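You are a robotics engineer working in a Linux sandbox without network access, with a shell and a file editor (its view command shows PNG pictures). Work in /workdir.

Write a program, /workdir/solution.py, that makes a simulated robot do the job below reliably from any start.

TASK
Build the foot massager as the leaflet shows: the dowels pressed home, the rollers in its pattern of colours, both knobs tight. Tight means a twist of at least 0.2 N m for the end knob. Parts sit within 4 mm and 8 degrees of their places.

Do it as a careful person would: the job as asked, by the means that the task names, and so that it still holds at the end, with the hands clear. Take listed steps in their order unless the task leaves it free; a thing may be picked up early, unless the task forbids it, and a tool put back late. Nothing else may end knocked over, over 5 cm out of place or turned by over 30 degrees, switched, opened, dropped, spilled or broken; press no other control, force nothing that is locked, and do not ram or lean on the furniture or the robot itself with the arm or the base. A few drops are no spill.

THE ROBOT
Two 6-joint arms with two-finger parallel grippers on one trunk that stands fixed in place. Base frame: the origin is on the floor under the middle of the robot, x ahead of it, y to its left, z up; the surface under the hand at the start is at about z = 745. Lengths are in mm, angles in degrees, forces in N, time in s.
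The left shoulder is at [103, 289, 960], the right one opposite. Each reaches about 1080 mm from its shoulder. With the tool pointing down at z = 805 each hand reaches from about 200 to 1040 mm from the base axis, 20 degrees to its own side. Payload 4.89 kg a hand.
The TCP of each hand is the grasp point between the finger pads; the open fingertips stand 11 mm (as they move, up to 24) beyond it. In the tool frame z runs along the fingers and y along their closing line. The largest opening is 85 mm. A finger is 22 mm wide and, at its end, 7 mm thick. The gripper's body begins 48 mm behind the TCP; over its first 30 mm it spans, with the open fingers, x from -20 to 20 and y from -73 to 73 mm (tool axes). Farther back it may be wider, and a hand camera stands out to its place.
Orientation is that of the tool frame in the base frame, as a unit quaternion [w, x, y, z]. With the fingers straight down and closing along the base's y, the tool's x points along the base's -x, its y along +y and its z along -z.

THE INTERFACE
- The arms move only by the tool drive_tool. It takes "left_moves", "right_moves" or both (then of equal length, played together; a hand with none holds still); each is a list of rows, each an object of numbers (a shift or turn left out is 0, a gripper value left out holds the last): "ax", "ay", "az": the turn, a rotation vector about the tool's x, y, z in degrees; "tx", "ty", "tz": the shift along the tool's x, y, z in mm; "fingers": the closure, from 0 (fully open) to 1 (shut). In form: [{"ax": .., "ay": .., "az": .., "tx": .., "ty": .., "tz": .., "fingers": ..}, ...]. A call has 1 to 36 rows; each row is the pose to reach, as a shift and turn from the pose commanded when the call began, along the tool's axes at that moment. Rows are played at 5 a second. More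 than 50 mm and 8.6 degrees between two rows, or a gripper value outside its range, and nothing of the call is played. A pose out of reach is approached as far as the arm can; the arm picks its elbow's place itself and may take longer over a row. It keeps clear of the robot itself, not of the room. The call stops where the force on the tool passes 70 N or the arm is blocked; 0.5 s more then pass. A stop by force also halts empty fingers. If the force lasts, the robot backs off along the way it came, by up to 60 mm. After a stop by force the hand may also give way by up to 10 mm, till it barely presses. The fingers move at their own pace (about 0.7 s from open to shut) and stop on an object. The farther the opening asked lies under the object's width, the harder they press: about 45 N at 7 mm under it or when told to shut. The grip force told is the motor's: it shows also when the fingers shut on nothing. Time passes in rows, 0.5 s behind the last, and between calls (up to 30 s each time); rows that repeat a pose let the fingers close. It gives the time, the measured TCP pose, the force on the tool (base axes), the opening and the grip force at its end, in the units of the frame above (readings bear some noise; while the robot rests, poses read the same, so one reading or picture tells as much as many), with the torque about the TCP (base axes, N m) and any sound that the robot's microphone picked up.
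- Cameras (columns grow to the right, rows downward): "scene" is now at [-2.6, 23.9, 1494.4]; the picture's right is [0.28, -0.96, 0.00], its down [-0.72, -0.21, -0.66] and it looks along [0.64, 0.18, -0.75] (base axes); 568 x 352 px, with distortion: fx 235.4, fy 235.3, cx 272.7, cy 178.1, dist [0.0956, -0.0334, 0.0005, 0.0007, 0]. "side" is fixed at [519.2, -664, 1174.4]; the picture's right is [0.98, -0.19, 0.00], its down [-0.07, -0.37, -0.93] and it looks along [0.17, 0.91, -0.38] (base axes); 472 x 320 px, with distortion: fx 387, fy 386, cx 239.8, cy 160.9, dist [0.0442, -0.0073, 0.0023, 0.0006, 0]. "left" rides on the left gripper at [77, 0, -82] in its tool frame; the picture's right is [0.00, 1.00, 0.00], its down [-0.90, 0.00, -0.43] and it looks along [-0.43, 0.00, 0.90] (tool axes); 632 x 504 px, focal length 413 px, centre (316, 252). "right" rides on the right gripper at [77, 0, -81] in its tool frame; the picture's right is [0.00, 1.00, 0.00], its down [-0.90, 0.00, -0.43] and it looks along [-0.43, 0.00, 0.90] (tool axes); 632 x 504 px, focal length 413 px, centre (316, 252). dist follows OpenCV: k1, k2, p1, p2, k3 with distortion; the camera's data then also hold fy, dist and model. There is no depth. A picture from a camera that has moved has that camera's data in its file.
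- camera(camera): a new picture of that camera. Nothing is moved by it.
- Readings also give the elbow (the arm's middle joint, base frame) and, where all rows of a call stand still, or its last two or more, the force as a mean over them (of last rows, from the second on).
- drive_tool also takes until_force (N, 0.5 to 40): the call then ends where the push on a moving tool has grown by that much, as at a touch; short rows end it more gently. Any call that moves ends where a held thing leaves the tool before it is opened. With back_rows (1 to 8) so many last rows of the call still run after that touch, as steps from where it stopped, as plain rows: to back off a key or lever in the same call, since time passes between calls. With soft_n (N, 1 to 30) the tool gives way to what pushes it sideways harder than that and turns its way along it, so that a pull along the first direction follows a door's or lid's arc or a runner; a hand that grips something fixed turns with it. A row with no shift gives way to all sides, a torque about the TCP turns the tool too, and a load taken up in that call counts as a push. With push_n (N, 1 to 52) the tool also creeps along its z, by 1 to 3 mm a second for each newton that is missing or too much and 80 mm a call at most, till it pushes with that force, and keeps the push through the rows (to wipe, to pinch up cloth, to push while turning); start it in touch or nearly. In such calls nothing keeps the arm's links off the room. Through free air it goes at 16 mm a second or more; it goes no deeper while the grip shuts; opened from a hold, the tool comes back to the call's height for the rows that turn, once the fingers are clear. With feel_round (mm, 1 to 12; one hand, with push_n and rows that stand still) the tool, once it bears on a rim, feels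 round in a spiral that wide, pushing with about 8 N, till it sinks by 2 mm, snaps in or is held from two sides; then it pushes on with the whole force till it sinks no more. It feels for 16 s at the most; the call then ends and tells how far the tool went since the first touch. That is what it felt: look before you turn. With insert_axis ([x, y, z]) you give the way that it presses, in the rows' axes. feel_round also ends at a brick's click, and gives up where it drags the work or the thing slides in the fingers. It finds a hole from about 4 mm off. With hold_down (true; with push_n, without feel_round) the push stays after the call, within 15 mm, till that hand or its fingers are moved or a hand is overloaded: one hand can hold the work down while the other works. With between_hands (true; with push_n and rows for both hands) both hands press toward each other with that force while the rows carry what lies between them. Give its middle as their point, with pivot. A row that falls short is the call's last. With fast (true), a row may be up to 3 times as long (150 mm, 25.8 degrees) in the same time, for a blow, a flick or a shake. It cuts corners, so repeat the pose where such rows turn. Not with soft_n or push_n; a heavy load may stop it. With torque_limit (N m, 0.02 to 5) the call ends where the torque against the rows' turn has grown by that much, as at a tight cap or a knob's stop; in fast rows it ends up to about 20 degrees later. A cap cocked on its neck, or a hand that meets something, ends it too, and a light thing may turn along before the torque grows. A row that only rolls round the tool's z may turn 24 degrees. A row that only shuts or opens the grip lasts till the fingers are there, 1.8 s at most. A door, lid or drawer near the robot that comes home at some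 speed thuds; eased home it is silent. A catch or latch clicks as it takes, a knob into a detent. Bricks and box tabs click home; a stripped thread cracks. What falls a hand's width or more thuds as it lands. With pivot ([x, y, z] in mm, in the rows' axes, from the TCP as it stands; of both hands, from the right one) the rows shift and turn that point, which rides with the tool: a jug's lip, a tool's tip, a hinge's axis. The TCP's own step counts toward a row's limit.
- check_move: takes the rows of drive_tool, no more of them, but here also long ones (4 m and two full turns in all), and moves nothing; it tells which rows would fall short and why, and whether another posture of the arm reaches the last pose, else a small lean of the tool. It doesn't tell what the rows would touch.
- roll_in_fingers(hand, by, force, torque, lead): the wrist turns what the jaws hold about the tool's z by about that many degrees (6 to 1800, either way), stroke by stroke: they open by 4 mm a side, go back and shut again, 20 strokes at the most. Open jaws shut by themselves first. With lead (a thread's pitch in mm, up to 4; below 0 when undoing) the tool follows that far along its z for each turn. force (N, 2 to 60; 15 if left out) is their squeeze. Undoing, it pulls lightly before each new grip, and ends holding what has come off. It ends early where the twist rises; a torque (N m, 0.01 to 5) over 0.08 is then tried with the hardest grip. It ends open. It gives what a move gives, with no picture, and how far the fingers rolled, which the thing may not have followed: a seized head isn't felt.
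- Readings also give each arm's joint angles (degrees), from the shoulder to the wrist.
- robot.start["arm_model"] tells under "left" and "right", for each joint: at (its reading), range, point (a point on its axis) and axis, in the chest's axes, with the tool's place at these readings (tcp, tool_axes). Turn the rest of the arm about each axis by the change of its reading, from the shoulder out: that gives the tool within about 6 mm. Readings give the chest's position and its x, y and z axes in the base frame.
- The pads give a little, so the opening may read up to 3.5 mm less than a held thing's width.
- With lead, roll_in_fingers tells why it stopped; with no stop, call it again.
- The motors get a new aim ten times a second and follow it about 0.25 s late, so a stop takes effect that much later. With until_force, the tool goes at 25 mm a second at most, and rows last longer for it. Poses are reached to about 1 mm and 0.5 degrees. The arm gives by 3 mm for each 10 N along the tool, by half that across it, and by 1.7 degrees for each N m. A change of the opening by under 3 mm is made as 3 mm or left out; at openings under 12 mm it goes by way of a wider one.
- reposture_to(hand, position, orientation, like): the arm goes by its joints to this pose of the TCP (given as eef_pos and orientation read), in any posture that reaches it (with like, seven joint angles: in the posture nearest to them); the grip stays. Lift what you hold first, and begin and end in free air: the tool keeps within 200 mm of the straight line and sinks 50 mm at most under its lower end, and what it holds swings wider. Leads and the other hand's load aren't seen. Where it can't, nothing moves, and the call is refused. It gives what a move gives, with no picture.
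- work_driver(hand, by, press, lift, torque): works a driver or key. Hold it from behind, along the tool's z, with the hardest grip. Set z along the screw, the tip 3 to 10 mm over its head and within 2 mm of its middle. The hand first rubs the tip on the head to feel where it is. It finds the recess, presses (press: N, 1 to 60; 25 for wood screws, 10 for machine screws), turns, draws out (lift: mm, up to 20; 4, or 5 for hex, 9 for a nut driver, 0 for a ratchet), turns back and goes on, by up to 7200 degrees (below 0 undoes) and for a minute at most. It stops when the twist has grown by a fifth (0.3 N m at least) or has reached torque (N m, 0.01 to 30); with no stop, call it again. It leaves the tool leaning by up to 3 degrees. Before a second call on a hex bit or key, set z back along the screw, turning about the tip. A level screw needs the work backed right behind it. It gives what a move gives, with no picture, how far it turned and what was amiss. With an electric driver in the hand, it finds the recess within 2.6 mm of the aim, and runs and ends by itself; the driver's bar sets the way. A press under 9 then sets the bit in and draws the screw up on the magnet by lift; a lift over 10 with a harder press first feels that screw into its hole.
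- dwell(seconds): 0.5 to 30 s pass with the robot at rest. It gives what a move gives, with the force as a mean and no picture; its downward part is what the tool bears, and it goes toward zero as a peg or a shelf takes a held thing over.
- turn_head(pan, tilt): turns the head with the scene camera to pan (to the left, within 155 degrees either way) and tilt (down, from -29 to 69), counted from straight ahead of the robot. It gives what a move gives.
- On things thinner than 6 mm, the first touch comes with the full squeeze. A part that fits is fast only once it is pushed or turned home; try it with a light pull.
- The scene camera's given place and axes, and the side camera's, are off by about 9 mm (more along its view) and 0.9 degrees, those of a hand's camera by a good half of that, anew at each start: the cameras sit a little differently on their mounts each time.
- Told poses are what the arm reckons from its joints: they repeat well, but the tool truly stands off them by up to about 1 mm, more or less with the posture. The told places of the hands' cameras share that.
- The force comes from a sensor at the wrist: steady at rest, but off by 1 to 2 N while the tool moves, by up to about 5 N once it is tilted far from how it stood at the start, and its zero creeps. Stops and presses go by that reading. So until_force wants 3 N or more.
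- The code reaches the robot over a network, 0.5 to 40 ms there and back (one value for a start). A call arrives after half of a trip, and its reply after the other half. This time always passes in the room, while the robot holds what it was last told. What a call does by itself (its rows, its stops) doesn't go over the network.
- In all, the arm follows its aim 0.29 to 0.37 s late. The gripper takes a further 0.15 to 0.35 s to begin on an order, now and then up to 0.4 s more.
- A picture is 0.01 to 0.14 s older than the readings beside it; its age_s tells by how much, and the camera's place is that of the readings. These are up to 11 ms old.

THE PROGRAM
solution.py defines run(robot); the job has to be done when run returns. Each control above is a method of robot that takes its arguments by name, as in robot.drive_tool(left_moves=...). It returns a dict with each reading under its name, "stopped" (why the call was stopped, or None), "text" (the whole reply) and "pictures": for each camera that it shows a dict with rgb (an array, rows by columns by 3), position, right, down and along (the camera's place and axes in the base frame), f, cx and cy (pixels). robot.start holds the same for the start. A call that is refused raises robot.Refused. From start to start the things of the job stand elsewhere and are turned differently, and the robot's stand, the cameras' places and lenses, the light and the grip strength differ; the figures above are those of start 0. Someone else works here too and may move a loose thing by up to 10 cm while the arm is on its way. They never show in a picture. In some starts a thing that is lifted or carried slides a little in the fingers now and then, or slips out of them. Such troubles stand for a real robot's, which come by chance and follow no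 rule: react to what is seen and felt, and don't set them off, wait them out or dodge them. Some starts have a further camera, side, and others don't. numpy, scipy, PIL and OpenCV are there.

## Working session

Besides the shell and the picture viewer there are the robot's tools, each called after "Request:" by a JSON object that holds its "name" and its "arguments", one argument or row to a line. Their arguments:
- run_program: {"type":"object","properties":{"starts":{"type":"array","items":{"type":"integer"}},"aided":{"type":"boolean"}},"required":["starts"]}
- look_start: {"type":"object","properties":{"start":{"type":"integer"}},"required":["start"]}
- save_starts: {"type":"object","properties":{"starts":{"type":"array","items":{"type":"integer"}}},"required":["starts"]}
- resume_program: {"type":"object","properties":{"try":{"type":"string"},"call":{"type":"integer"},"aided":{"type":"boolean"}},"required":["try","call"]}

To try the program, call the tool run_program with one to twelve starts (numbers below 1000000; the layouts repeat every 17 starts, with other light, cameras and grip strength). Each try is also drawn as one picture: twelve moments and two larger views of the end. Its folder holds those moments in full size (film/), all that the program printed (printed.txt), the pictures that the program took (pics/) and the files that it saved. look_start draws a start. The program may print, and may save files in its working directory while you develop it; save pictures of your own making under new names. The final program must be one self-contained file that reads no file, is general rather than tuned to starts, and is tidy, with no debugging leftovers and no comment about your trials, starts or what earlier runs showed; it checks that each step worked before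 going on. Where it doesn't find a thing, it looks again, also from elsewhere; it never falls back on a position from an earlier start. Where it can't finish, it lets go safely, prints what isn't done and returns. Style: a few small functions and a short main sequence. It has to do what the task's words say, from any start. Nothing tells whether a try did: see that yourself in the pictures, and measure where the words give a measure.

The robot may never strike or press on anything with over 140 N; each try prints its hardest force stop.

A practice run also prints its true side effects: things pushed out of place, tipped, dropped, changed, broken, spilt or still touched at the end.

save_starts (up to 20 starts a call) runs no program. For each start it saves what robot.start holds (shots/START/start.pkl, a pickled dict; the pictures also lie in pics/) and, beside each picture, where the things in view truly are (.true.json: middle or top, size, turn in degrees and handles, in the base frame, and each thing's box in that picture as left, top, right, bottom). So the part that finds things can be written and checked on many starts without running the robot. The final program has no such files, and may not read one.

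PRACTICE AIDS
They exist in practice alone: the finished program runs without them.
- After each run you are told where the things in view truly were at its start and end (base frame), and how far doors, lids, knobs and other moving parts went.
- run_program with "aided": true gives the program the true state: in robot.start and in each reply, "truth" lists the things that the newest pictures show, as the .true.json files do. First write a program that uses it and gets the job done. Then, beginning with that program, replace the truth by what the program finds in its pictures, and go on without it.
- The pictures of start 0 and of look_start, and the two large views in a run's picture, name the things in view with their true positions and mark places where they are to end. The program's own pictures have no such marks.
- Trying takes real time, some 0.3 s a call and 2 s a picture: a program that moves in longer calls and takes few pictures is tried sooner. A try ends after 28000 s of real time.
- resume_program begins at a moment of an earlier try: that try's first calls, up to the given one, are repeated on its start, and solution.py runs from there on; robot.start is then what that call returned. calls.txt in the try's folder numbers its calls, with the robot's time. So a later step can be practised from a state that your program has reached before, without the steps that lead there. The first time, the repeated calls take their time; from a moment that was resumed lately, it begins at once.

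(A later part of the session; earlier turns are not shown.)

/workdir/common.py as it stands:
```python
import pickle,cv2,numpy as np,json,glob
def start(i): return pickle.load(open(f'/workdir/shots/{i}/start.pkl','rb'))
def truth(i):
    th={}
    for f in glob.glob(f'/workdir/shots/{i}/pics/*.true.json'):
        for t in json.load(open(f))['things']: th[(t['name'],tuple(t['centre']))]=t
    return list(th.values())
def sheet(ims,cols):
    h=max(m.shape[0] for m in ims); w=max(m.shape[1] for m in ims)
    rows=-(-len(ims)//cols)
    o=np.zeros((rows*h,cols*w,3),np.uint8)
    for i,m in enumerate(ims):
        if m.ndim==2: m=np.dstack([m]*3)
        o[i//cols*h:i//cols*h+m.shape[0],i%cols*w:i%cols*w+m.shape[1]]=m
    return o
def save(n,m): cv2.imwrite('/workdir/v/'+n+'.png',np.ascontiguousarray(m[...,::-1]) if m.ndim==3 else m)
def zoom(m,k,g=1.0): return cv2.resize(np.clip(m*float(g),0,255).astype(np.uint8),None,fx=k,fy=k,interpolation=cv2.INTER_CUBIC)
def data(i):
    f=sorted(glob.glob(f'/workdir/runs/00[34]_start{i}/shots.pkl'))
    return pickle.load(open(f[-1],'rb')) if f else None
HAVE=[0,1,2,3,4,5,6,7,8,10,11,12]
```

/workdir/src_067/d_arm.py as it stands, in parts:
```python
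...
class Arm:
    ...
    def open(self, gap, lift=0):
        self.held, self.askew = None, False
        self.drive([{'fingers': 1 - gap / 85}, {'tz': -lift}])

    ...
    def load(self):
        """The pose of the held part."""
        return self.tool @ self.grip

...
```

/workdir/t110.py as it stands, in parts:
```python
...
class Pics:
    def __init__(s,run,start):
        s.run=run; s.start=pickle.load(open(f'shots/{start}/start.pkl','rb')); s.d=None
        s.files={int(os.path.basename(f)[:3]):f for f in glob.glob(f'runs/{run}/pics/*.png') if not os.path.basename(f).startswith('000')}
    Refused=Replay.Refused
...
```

Request:
{"name": "look_start", "arguments": {
  "start": 335
}}

```text
t: 0.0
left_eef_pos: [542.9, 374.2, 1027.0]
left_orientation: [0.0, 0.0, 1.0, 0.0]
left_force: [0.0, 0.0, 0.0]
left_moment: [0.0, 0.0, 0.0]
left_finger_gap: 85.1
left_grasp_force: 0.0
left_joint angles: [-10.6, -1.1, 0.0, 108.3, 107.2, 90.0, -10.6]
left_elbow: [53.1, 412.1, 1385.0]
right_eef_pos: [556.8, -65.9, 1003.2]
right_orientation: [0.0, 0.0, 1.0, 0.0]
right_force: [0.0, 0.0, 0.0]
right_moment: [0.0, 0.0, 0.0]
right_finger_gap: 85.1
right_grasp_force: 0.0
right_joint angles: [22.8, 16.7, 0.0, 91.4, 108.1, 90.0, 22.8]
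right_elbow: [170.2, -365.8, 1366.9]
chest position: [0.0, -0.0, 959.9]
chest axes: [[1.0, 0.0, 0.0], [0.0, 1.0, 0.0], [0.0, 0.0, 1.0]]
head pan, tilt: [7.2, 42.7]
pictures: runs/068_start335/pics/000_scene.png, runs/068_start335/pics/000_right.png, runs/068_start335/pics/000_left.png, runs/068_start335/pics/000_side.png
```

View /workdir/runs/067_start335/film.png

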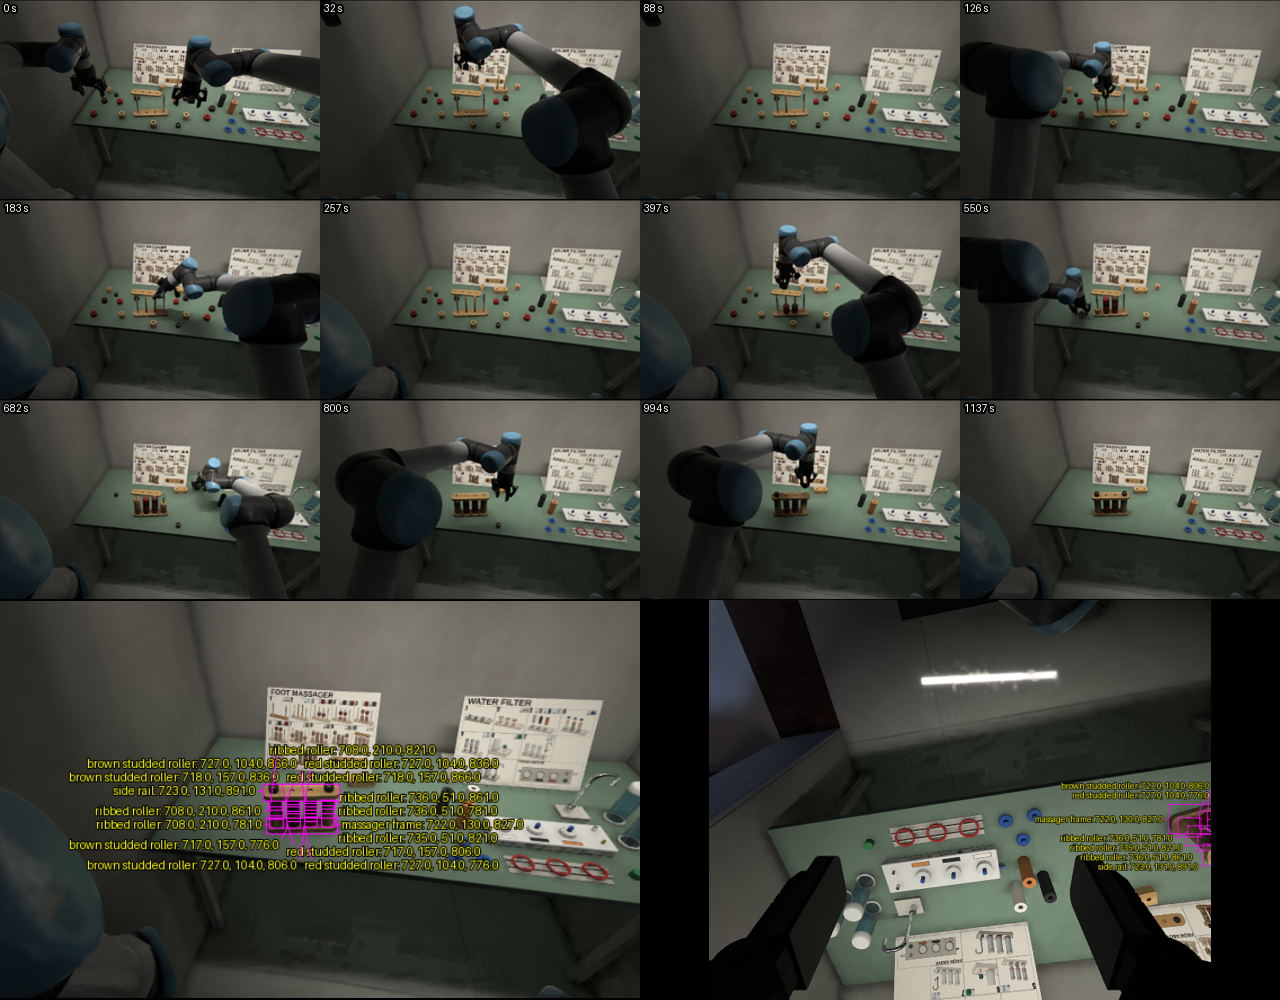

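View /workdir/runs/068_start335/pics/000_left.png

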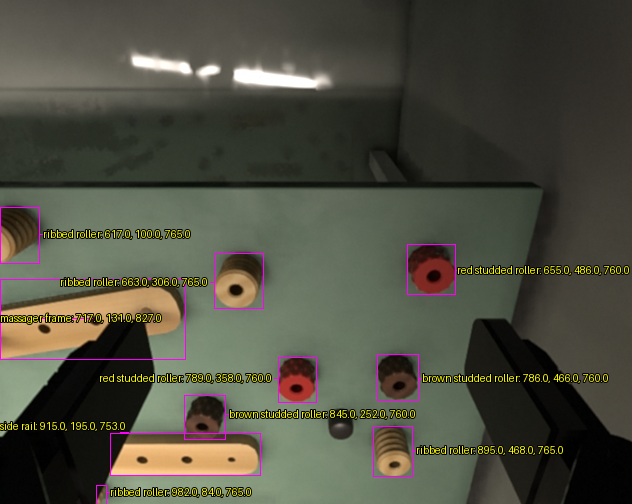

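```bash
cd /workdir; ls runs/068_start335/pics runs/067_start335/pics | head -30 | tr '\n' ' '; python3 - <<'E'
import json,glob
for s in (12,0):
    for f in glob.glob(f'shots/{s}/pics/000_scene.true.json'):
        d=json.load(open(f)); 
        for t in (d if isinstance(d,list) else d.get('things',d)):
            if 'frame' in str(t): print(s,t)
E
```

```text
runs/067_start335/pics: 000_left.json 000_left.png 000_right.json 000_right.png 000_scene.json 000_scene.png 000_side.json 000_side.png 002_scene.json 002_scene.png 006_left.json 006_left.png 008_left.json 008_left.png 011_left.json 011_left.png 013_left.json 013_left.png 015_left.json 015_left.png 018_left.json 018_left.png 022_right.json 022_right.png 024_right.json 024_right.png 026_right.json 026_right.png 029_right.json 12 {'name': 'massager frame', 'centre': [717.0, 131.0, 827.0], 'size': [226.0, 54.0, 164.0], 'yaw': 100.0, 'tilt': 0, 'foot_top_z': [745.0, 909.0], 'box': [250, 161, 313, 203]}
0 {'name': 'massager frame', 'centre': [680.0, 165.0, 827.0], 'size': [226.0, 54.0, 164.0], 'yaw': -90.0, 'tilt': 0, 'foot_top_z': [745.0, 909.0], 'box': [259, 137, 312, 180]}
```

Request:
{"name": "run_program", "arguments": {
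  "starts": [341,342,343,344,345,346]
}}

```text
start 341: the program ran to its end; ended at 1085 s after 597 calls; force stops 0; side effects: none; picture: runs/069_start341/film.png
truly, at the start (base frame, mm): massager frame middle [673.0, -333.0, 827.0], turned -135.0 degrees; ribbed roller middle [501.0, -399.0, 765.0], turned 156.0 degrees; ribbed roller middle [991.0, -174.0, 765.0], turned -24.0 degrees; ribbed roller middle [748.0, -352.0, 765.0], turned 35.0 degrees; brown studded roller middle [908.0, -102.0, 760.0], turned 21.0 degrees; red studded roller middle [753.0, -174.0, 760.0], turned -93.0 degrees; brown studded roller middle [573.0, -239.0, 760.0], turned -79.0 degrees; red studded roller middle [552.0, -500.0, 760.0], turned 59.0 degrees; red studded roller middle [822.0, -297.0, 760.0], turned -31.0 degrees; brown studded roller middle [382.0, -511.0, 760.0], turned -164.0 degrees; red studded roller middle [351.0, -594.0, 760.0], turned -101.0 degrees; brown studded roller middle [658.0, -224.0, 760.0], turned 32.0 degrees; ribbed roller middle [904.0, -208.0, 765.0], turned 129.0 degrees; ribbed roller middle [395.0, -431.0, 765.0], turned -30.0 degrees; ribbed roller middle [489.0, -617.0, 765.0], turned -35.0 degrees; side rail middle [911.0, -345.0, 753.0], turned -140.0 degrees
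truly, at the end (base frame, mm): massager frame middle [672.0, -334.0, 827.0], turned -137.0 degrees; ribbed roller middle [731.0, -278.0, 781.0], turned 171.0 degrees; ribbed roller middle [613.0, -389.0, 861.0], turned -27.0 degrees; ribbed roller middle [613.0, -390.0, 821.0], turned -68.0 degrees; brown studded roller middle [652.0, -352.0, 866.0], turned 21.0 degrees; red studded roller middle [691.0, -315.0, 806.0], turned -96.0 degrees; brown studded roller middle [652.0, -352.0, 806.0], turned -74.0 degrees; red studded roller middle [652.0, -352.0, 836.0], turned 103.0 degrees; red studded roller middle [653.0, -352.0, 776.0], turned -42.0 degrees; brown studded roller middle [691.0, -315.0, 836.0], turned -92.0 degrees; red studded roller middle [692.0, -315.0, 866.0], turned -43.0 degrees; brown studded roller middle [692.0, -315.0, 776.0], turned 32.0 degrees; ribbed roller middle [730.0, -278.0, 821.0], turned 117.0 degrees; ribbed roller middle [731.0, -278.0, 861.0], turned 22.0 degrees; ribbed roller middle [613.0, -389.0, 781.0], turned 36.0 degrees; side rail middle [671.0, -333.0, 891.0], turned -136.0 degrees

start 342: the program ran to its end; ended at 1175 s after 630 calls; force stops 0; side effects: none; picture: runs/069_start342/film.png
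truly, at the start (base frame, mm): massager frame middle [781.0, 204.0, 827.0], turned -89.0 degrees; ribbed roller middle [659.0, 349.0, 765.0], turned 117.0 degrees; ribbed roller middle [715.0, 603.0, 765.0], turned -2.0 degrees; ribbed roller middle [843.0, -49.0, 765.0], turned -134.0 degrees; brown studded roller middle [714.0, 540.0, 760.0], turned 81.0 degrees; red studded roller middle [828.0, 435.0, 760.0], turned 114.0 degrees; brown studded roller middle [928.0, 125.0, 760.0], turned -41.0 degrees; red studded roller middle [709.0, 4.0, 760.0], turned 168.0 degrees; red studded roller middle [755.0, 414.0, 760.0], turned -148.0 degrees; brown studded roller middle [730.0, -142.0, 760.0], turned -152.0 degrees; red studded roller middle [673.0, 200.0, 760.0], turned 44.0 degrees; brown studded roller middle [632.0, 460.0, 760.0], turned -13.0 degrees; ribbed roller middle [829.0, 529.0, 765.0], turned 136.0 degrees; ribbed roller middle [674.0, 136.0, 765.0], turned -178.0 degrees; ribbed roller middle [638.0, 13.0, 765.0], turned 98.0 degrees; side rail middle [908.0, 282.0, 753.0], turned 59.0 degrees
truly, at the end (base frame, mm): massager frame middle [789.0, 208.0, 827.0], turned -93.0 degrees; ribbed roller middle [786.0, 127.0, 781.0], turned 44.0 degrees; ribbed roller middle [785.0, 127.0, 861.0], turned -134.0 degrees; ribbed roller middle [793.0, 289.0, 861.0], turned -167.0 degrees; brown studded roller middle [788.0, 181.0, 806.0], turned -32.0 degrees; red studded roller middle [791.0, 235.0, 866.0], turned 57.0 degrees; brown studded roller middle [788.0, 182.0, 866.0], turned -47.0 degrees; red studded roller middle [788.0, 182.0, 836.0], turned 140.0 degrees; red studded roller middle [791.0, 235.0, 806.0], turned 147.0 degrees; brown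 studded roller middle [791.0, 235.0, 836.0], turned -79.0 degrees; red studded roller middle [788.0, 181.0, 776.0], turned 44.0 degrees; brown studded roller middle [790.0, 235.0, 776.0], turned -77.0 degrees; ribbed roller middle [785.0, 127.0, 821.0], turned 14.0 degrees; ribbed roller middle [793.0, 289.0, 781.0], turned 125.0 degrees; ribbed roller middle [793.0, 289.0, 821.0], turned 73.0 degrees; side rail middle [789.0, 208.0, 891.0], turned -92.0 degrees

start 343: the program ran to its end; ended at 1158 s after 638 calls; force stops 0; side effects: none; picture: runs/069_start343/film.png
truly, at the start (base frame, mm): massager frame middle [755.0, 146.0, 827.0], turned -93.0 degrees; ribbed roller middle [766.0, 306.0, 765.0], turned -163.0 degrees; ribbed roller middle [846.0, 282.0, 765.0], turned -105.0 degrees; ribbed roller middle [725.0, -32.0, 765.0], turned -123.0 degrees; brown studded roller middle [759.0, 399.0, 760.0], turned 57.0 degrees; red studded roller middle [628.0, -36.0, 760.0], turned 74.0 degrees; brown studded roller middle [938.0, -15.0, 760.0], turned -18.0 degrees; red studded roller middle [645.0, -124.0, 760.0], turned 105.0 degrees; red studded roller middle [985.0, 150.0, 760.0], turned -100.0 degrees; brown studded roller middle [789.0, -155.0, 760.0], turned 162.0 degrees; red studded roller middle [723.0, -129.0, 760.0], turned -152.0 degrees; brown studded roller middle [743.0, 522.0, 760.0], turned -55.0 degrees; ribbed roller middle [687.0, 314.0, 765.0], turned -45.0 degrees; ribbed roller middle [660.0, 242.0, 765.0], turned 114.0 degrees; ribbed roller middle [797.0, -6.0, 765.0], turned -180.0 degrees; side rail middle [915.0, 195.0, 753.0], turned -90.0 degrees
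truly, at the end (base frame, mm): massager frame middle [760.0, 149.0, 827.0], turned -93.0 degrees; ribbed roller middle [764.0, 230.0, 861.0], turned 109.0 degrees; ribbed roller middle [757.0, 68.0, 781.0], turned -165.0 degrees; ribbed roller middle [756.0, 67.0, 821.0], turned -155.0 degrees; brown studded roller middle [762.0, 176.0, 776.0], turned 59.0 degrees; red studded roller middle [759.0, 121.0, 776.0], turned 94.0 degrees; brown studded roller middle [762.0, 176.0, 836.0], turned 12.0 degrees; red studded roller middle [762.0, 176.0, 806.0], turned 89.0 degrees; red studded roller middle [762.0, 176.0, 866.0], turned -151.0 degrees; brown studded roller middle [759.0, 121.0, 806.0], turned -164.0 degrees; red studded roller middle [759.0, 121.0, 836.0], turned -108.0 degrees; brown studded roller middle [759.0, 121.0, 866.0], turned 107.0 degrees; ribbed roller middle [764.0, 230.0, 821.0], turned -102.0 degrees; ribbed roller middle [764.0, 229.0, 781.0], turned 44.0 degrees; ribbed roller middle [756.0, 67.0, 861.0], turned 136.0 degrees; side rail middle [760.0, 148.0, 891.0], turned -93.0 degrees
Setback: the fingers missed a red part

start 344: the program ran to its end; ended at 1216 s after 620 calls; force stops 0; side effects: none; picture: runs/069_start344/film.png
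truly, at the start (base frame, mm): massager frame middle [780.0, 115.0, 827.0], turned -90.0 degrees; ribbed roller middle [694.0, 307.0, 765.0], turned 61.0 degrees; ribbed roller middle [816.0, 391.0, 765.0], turned -178.0 degrees; ribbed roller middle [875.0, 49.0, 765.0], turned -178.0 degrees; brown studded roller middle [791.0, 472.0, 760.0], turned -125.0 degrees; red studded roller middle [845.0, 110.0, 760.0], turned -98.0 degrees; brown studded roller middle [637.0, -88.0, 760.0], turned -99.0 degrees; red studded roller middle [955.0, -129.0, 760.0], turned -25.0 degrees; red studded roller middle [686.0, 83.0, 760.0], turned -72.0 degrees; brown studded roller middle [887.0, -22.0, 760.0], turned -114.0 degrees; red studded roller middle [633.0, 177.0, 760.0], turned 147.0 degrees; brown studded roller middle [704.0, 175.0, 760.0], turned -96.0 degrees; ribbed roller middle [898.0, 370.0, 765.0], turned 66.0 degrees; ribbed roller middle [725.0, -142.0, 765.0], turned 160.0 degrees; ribbed roller middle [780.0, 277.0, 765.0], turned -72.0 degrees; side rail middle [920.0, 196.0, 753.0], turned -90.0 degrees
truly, at the end (base frame, mm): massager frame middle [784.0, 114.0, 827.0], turned -90.0 degrees; ribbed roller middle [783.0, 33.0, 781.0], turned 1.0 degrees; ribbed roller middle [784.0, 195.0, 861.0], turned 84.0 degrees; ribbed roller middle [783.0, 33.0, 861.0], turned -159.0 degrees; brown studded roller middle [784.0, 87.0, 866.0], turned 69.0 degrees; red studded roller middle [784.0, 87.0, 836.0], turned 48.0 degrees; brown studded roller middle [784.0, 87.0, 806.0], turned -124.0 degrees; red studded roller middle [784.0, 141.0, 866.0], turned 18.0 degrees; red studded roller middle [784.0, 87.0, 776.0], turned -98.0 degrees; brown studded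 roller middle [784.0, 141.0, 836.0], turned -83.0 degrees; red studded roller middle [784.0, 141.0, 806.0], turned 127.0 degrees; brown studded roller middle [783.0, 141.0, 776.0], turned -117.0 degrees; ribbed roller middle [784.0, 195.0, 821.0], turned 9.0 degrees; ribbed roller middle [784.0, 33.0, 821.0], turned 139.0 degrees; ribbed roller middle [784.0, 195.0, 781.0], turned -113.0 degrees; side rail middle [784.0, 114.0, 891.0], turned -90.0 degrees

start 345: the program ran to its end; ended at 1280 s after 673 calls; force stops 0; side effects: none; picture: runs/069_start345/film.png
truly, at the start (base frame, mm): massager frame middle [716.0, 205.0, 827.0], turned -91.0 degrees; ribbed roller middle [677.0, 419.0, 765.0], turned -65.0 degrees; ribbed roller middle [949.0, 462.0, 765.0], turned 104.0 degrees; ribbed roller middle [581.0, 166.0, 765.0], turned 100.0 degrees; brown studded roller middle [586.0, 342.0, 760.0], turned 149.0 degrees; red studded roller middle [662.0, 541.0, 760.0], turned -30.0 degrees; brown studded roller middle [606.0, -112.0, 760.0], turned 77.0 degrees; red studded roller middle [881.0, -85.0, 760.0], turned -27.0 degrees; red studded roller middle [643.0, 124.0, 760.0], turned 97.0 degrees; brown studded roller middle [834.0, -171.0, 760.0], turned 117.0 degrees; red studded roller middle [683.0, -115.0, 760.0], turned -131.0 degrees; brown studded roller middle [576.0, -37.0, 760.0], turned -2.0 degrees; ribbed roller middle [863.0, 403.0, 765.0], turned 13.0 degrees; ribbed roller middle [652.0, 43.0, 765.0], turned 18.0 degrees; ribbed roller middle [996.0, -114.0, 765.0], turned 52.0 degrees; side rail middle [879.0, 137.0, 753.0], turned -102.0 degrees
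truly, at the end (base frame, mm): massager frame middle [720.0, 198.0, 827.0], turned -91.0 degrees; ribbed roller middle [721.0, 279.0, 821.0], turned -132.0 degrees; ribbed roller middle [721.0, 279.0, 861.0], turned 15.0 degrees; ribbed roller middle [721.0, 279.0, 781.0], turned 172.0 degrees; brown studded roller middle [720.0, 225.0, 776.0], turned 98.0 degrees; red studded roller middle [720.0, 225.0, 866.0], turned -164.0 degrees; brown studded roller middle [720.0, 225.0, 836.0], turned 58.0 degrees; red studded roller middle [720.0, 171.0, 836.0], turned 30.0 degrees; red studded roller middle [720.0, 171.0, 776.0], turned 61.0 degrees; brown studded roller middle [720.0, 171.0, 866.0], turned 167.0 degrees; red studded roller middle [720.0, 225.0, 806.0], turned -65.0 degrees; brown studded roller middle [720.0, 171.0, 806.0], turned -18.0 degrees; ribbed roller middle [718.0, 117.0, 821.0], turned -65.0 degrees; ribbed roller middle [718.0, 117.0, 781.0], turned -29.0 degrees; ribbed roller middle [718.0, 118.0, 861.0], turned 101.0 degrees; side rail middle [720.0, 198.0, 891.0], turned 89.0 degrees
Setback: the fingers missed a red part

start 346: the program ran to its end; ended at 1287 s after 717 calls; force stops 0; side effects: none; picture: runs/069_start346/film.png
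truly, at the start (base frame, mm): massager frame middle [797.0, 170.0, 827.0], turned -79.0 degrees; ribbed roller middle [666.0, 396.0, 765.0], turned 161.0 degrees; ribbed roller middle [891.0, 96.0, 765.0], turned -89.0 degrees; ribbed roller middle [609.0, -89.0, 765.0], turned -21.0 degrees; brown studded roller middle [857.0, 486.0, 760.0], turned -128.0 degrees; red studded roller middle [707.0, 294.0, 760.0], turned 111.0 degrees; brown studded roller middle [727.0, -157.0, 760.0], turned -173.0 degrees; red studded roller middle [753.0, -6.0, 760.0], turned -161.0 degrees; red studded roller middle [729.0, 497.0, 760.0], turned 140.0 degrees; brown studded roller middle [928.0, -152.0, 760.0], turned -180.0 degrees; red studded roller middle [818.0, -110.0, 760.0], turned 34.0 degrees; brown studded roller middle [657.0, 99.0, 760.0], turned -158.0 degrees; ribbed roller middle [929.0, 378.0, 765.0], turned -95.0 degrees; ribbed roller middle [821.0, -32.0, 765.0], turned -159.0 degrees; ribbed roller middle [648.0, -189.0, 765.0], turned 42.0 degrees; side rail middle [963.0, 181.0, 753.0], turned 90.0 degrees
truly, at the end (base frame, mm): massager frame middle [806.0, 159.0, 827.0], turned -79.0 degrees; ribbed roller middle [791.0, 238.0, 781.0], turned 89.0 degrees; ribbed roller middle [821.0, 79.0, 861.0], turned 23.0 degrees; ribbed roller middle [822.0, 79.0, 781.0], turned -31.0 degrees; brown studded roller middle [802.0, 185.0, 836.0], turned -121.0 degrees; red studded roller middle [812.0, 132.0, 776.0], turned 67.0 degrees; brown studded roller middle [812.0, 132.0, 806.0], turned -174.0 degrees; red studded roller middle [801.0, 185.0, 806.0], turned -177.0 degrees; red studded roller middle [812.0, 133.0, 836.0], turned 25.0 degrees; brown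 studded roller middle [812.0, 133.0, 866.0], turned -125.0 degrees; red studded roller middle [801.0, 185.0, 866.0], turned 29.0 degrees; brown studded roller middle [801.0, 185.0, 776.0], turned -166.0 degrees; ribbed roller middle [790.0, 238.0, 821.0], turned -149.0 degrees; ribbed roller middle [790.0, 238.0, 861.0], turned 180.0 degrees; ribbed roller middle [822.0, 79.0, 821.0], turned 28.0 degrees; side rail middle [806.0, 159.0, 891.0], turned -79.0 degrees
Setback: a dowel part would not go on
```

```bash
cd /workdir; cmp solution.py final_067.py && cmp solution.py runs/069_start346/solution.py && echo "solution.py is the tested file"; cat runs/067_*/printed.txt runs/069_*/printed.txt | sort | uniq -c; ls runs/069_start346/film | tail -4; python3 - <<'E'
from common import *
import os
ims=[]
for d in sorted(glob.glob('runs/067_start*')+glob.glob('runs/069_start*')):
    f=sorted(glob.glob(d+'/pics/*.png'))[-1]
    c=zoom(cv2.imread(f)[...,::-1],.5,1.5); cv2.putText(c,d[-3:],(2,14),0,.5,(255,255,0)); ims.append(c)
save('a',sheet(ims,4))
E
```

```text
solution.py is the tested file
      1 Setback: a brown part slipped out of the fingers
      1 Setback: a dowel part would not go on
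      2 Setback: a ribbed part slipped out of the fingers
      2 Setback: the fingers missed a brown part
      2 Setback: the fingers missed a red part
      1 Setback: the fingers missed a ribbed part
08_796s.png
09_930s.png
10_1154s.png
11_1287s.png
```

View /workdir/v/a.png

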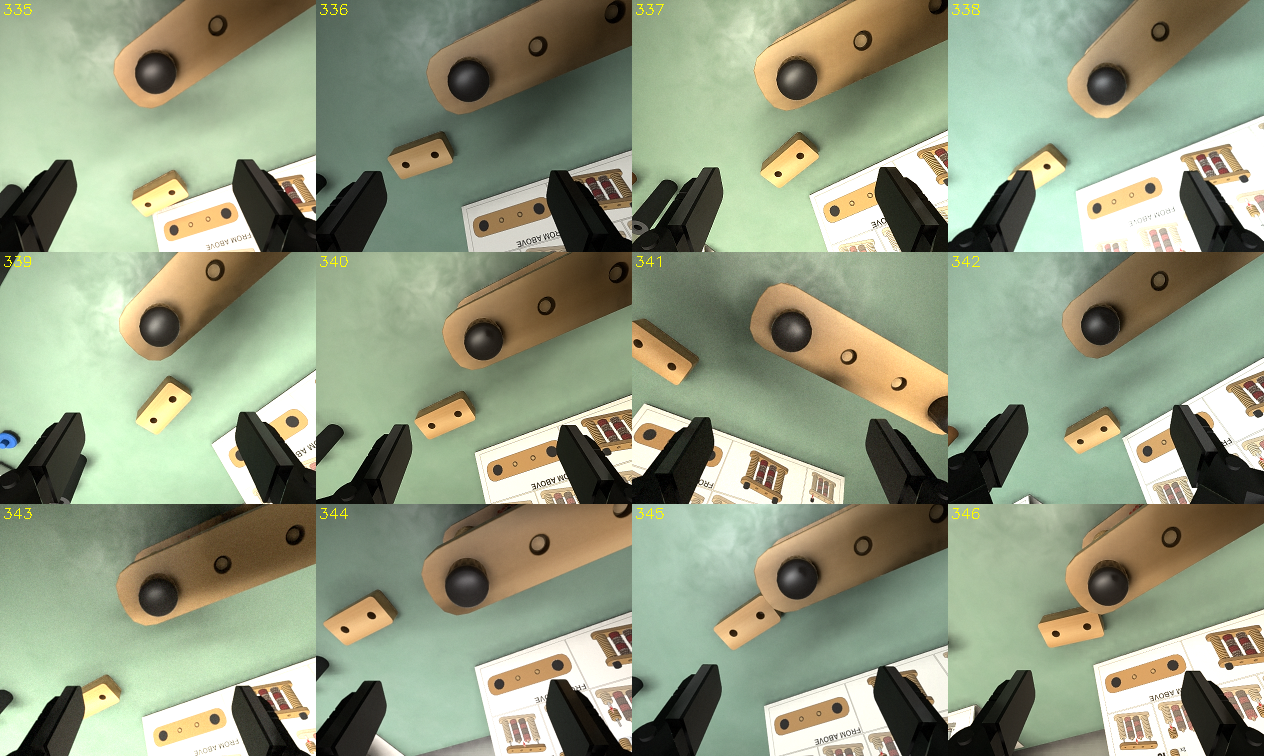

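```bash
cd /workdir; python3 - <<'E'
from common import *
ims=[]
for d in sorted(glob.glob('runs/067_start*')+glob.glob('runs/069_start*')):
    im=cv2.imread(sorted(glob.glob(d+'/film/*.png'))[-1])[...,::-1].astype('f4')
    r,g,b=cv2.split(cv2.GaussianBlur(im,(0,0),1)+3)
    m=cv2.blur(((r/g>1.25)&(b/g<.8)).astype('f4'),(45,45)); y,x=np.unravel_index(m.argmax(),m.shape)
    c=cv2.getRectSubPix(im.astype('u1'),(120,96),(float(x),float(y)))
    c=zoom(c,2.6,1.5); cv2.putText(c,d[-3:],(2,14),0,.5,(255,255,0)); ims.append(c)
save('a',sheet(ims,4))
E
grep -nE "#" solution.py | grep -v -- "-----" | cut -c1-150
```

```text
19:DOWELS, RODS = (27, -27), (81, -81)                     # along the frame, left one first
20:BASE_TOP, SHOULDER, DOWEL_TOP, ROD_TOP = 16, 138, 150, 164      # above the table
21:TIP = 3.4                                               # the radius of a rod's threaded end
22:CLEAR, HIGH = TABLE + 240, TABLE + 335                  # the TCP passes over everything, also with a dowel
23:REACH = 807                                             # from a shoulder to the end of its forearm
147:# An outline is a convex body with the mix of red, green and blue that is greater inside than around it.
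226:# A part is held at grip_height and grip_along from its middle, by the pads so far behind the fingertips.
227:# It can be held alike at every turn by its symmetry. Its outlines are those on the table, in the hand and on the frame.
814:        self.fixtures = np.zeros((0, 4))                # the strangers that were there from the beginning
818:    # What is where.
894:    # Looking.
991:# The parts in the leaflet's order, each at its pose on the frame.
996:# The heights of a part's underside where it first meets the frame, and where it is surely on its way.
999:# How a part is felt in: mm a row, the forces at which to stop in turn, how many places are tried and how far apart.
1040:    deeper = 4 if part.kind == 'dowel' and part.fallen else 0   # so thin a part needs the fingertips on the table
1255:        return found, share - .1                        # the best of many guesses flatters
```

View /workdir/v/a.png

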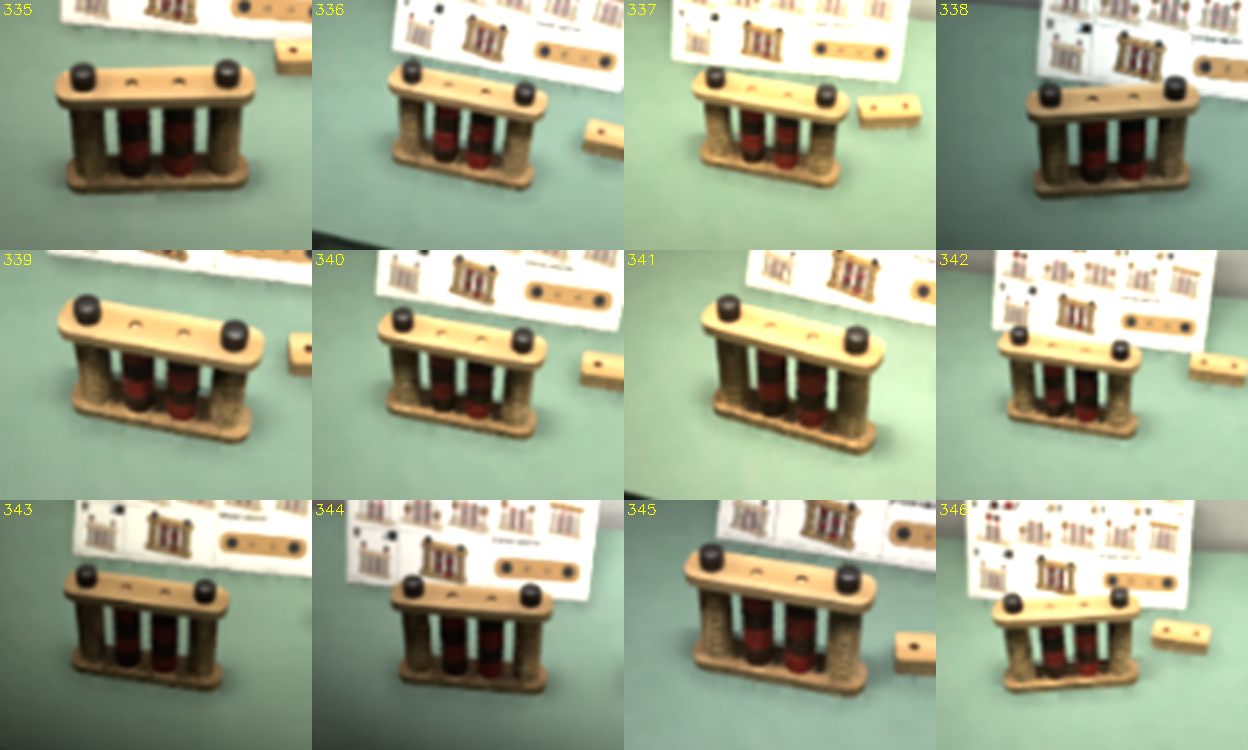

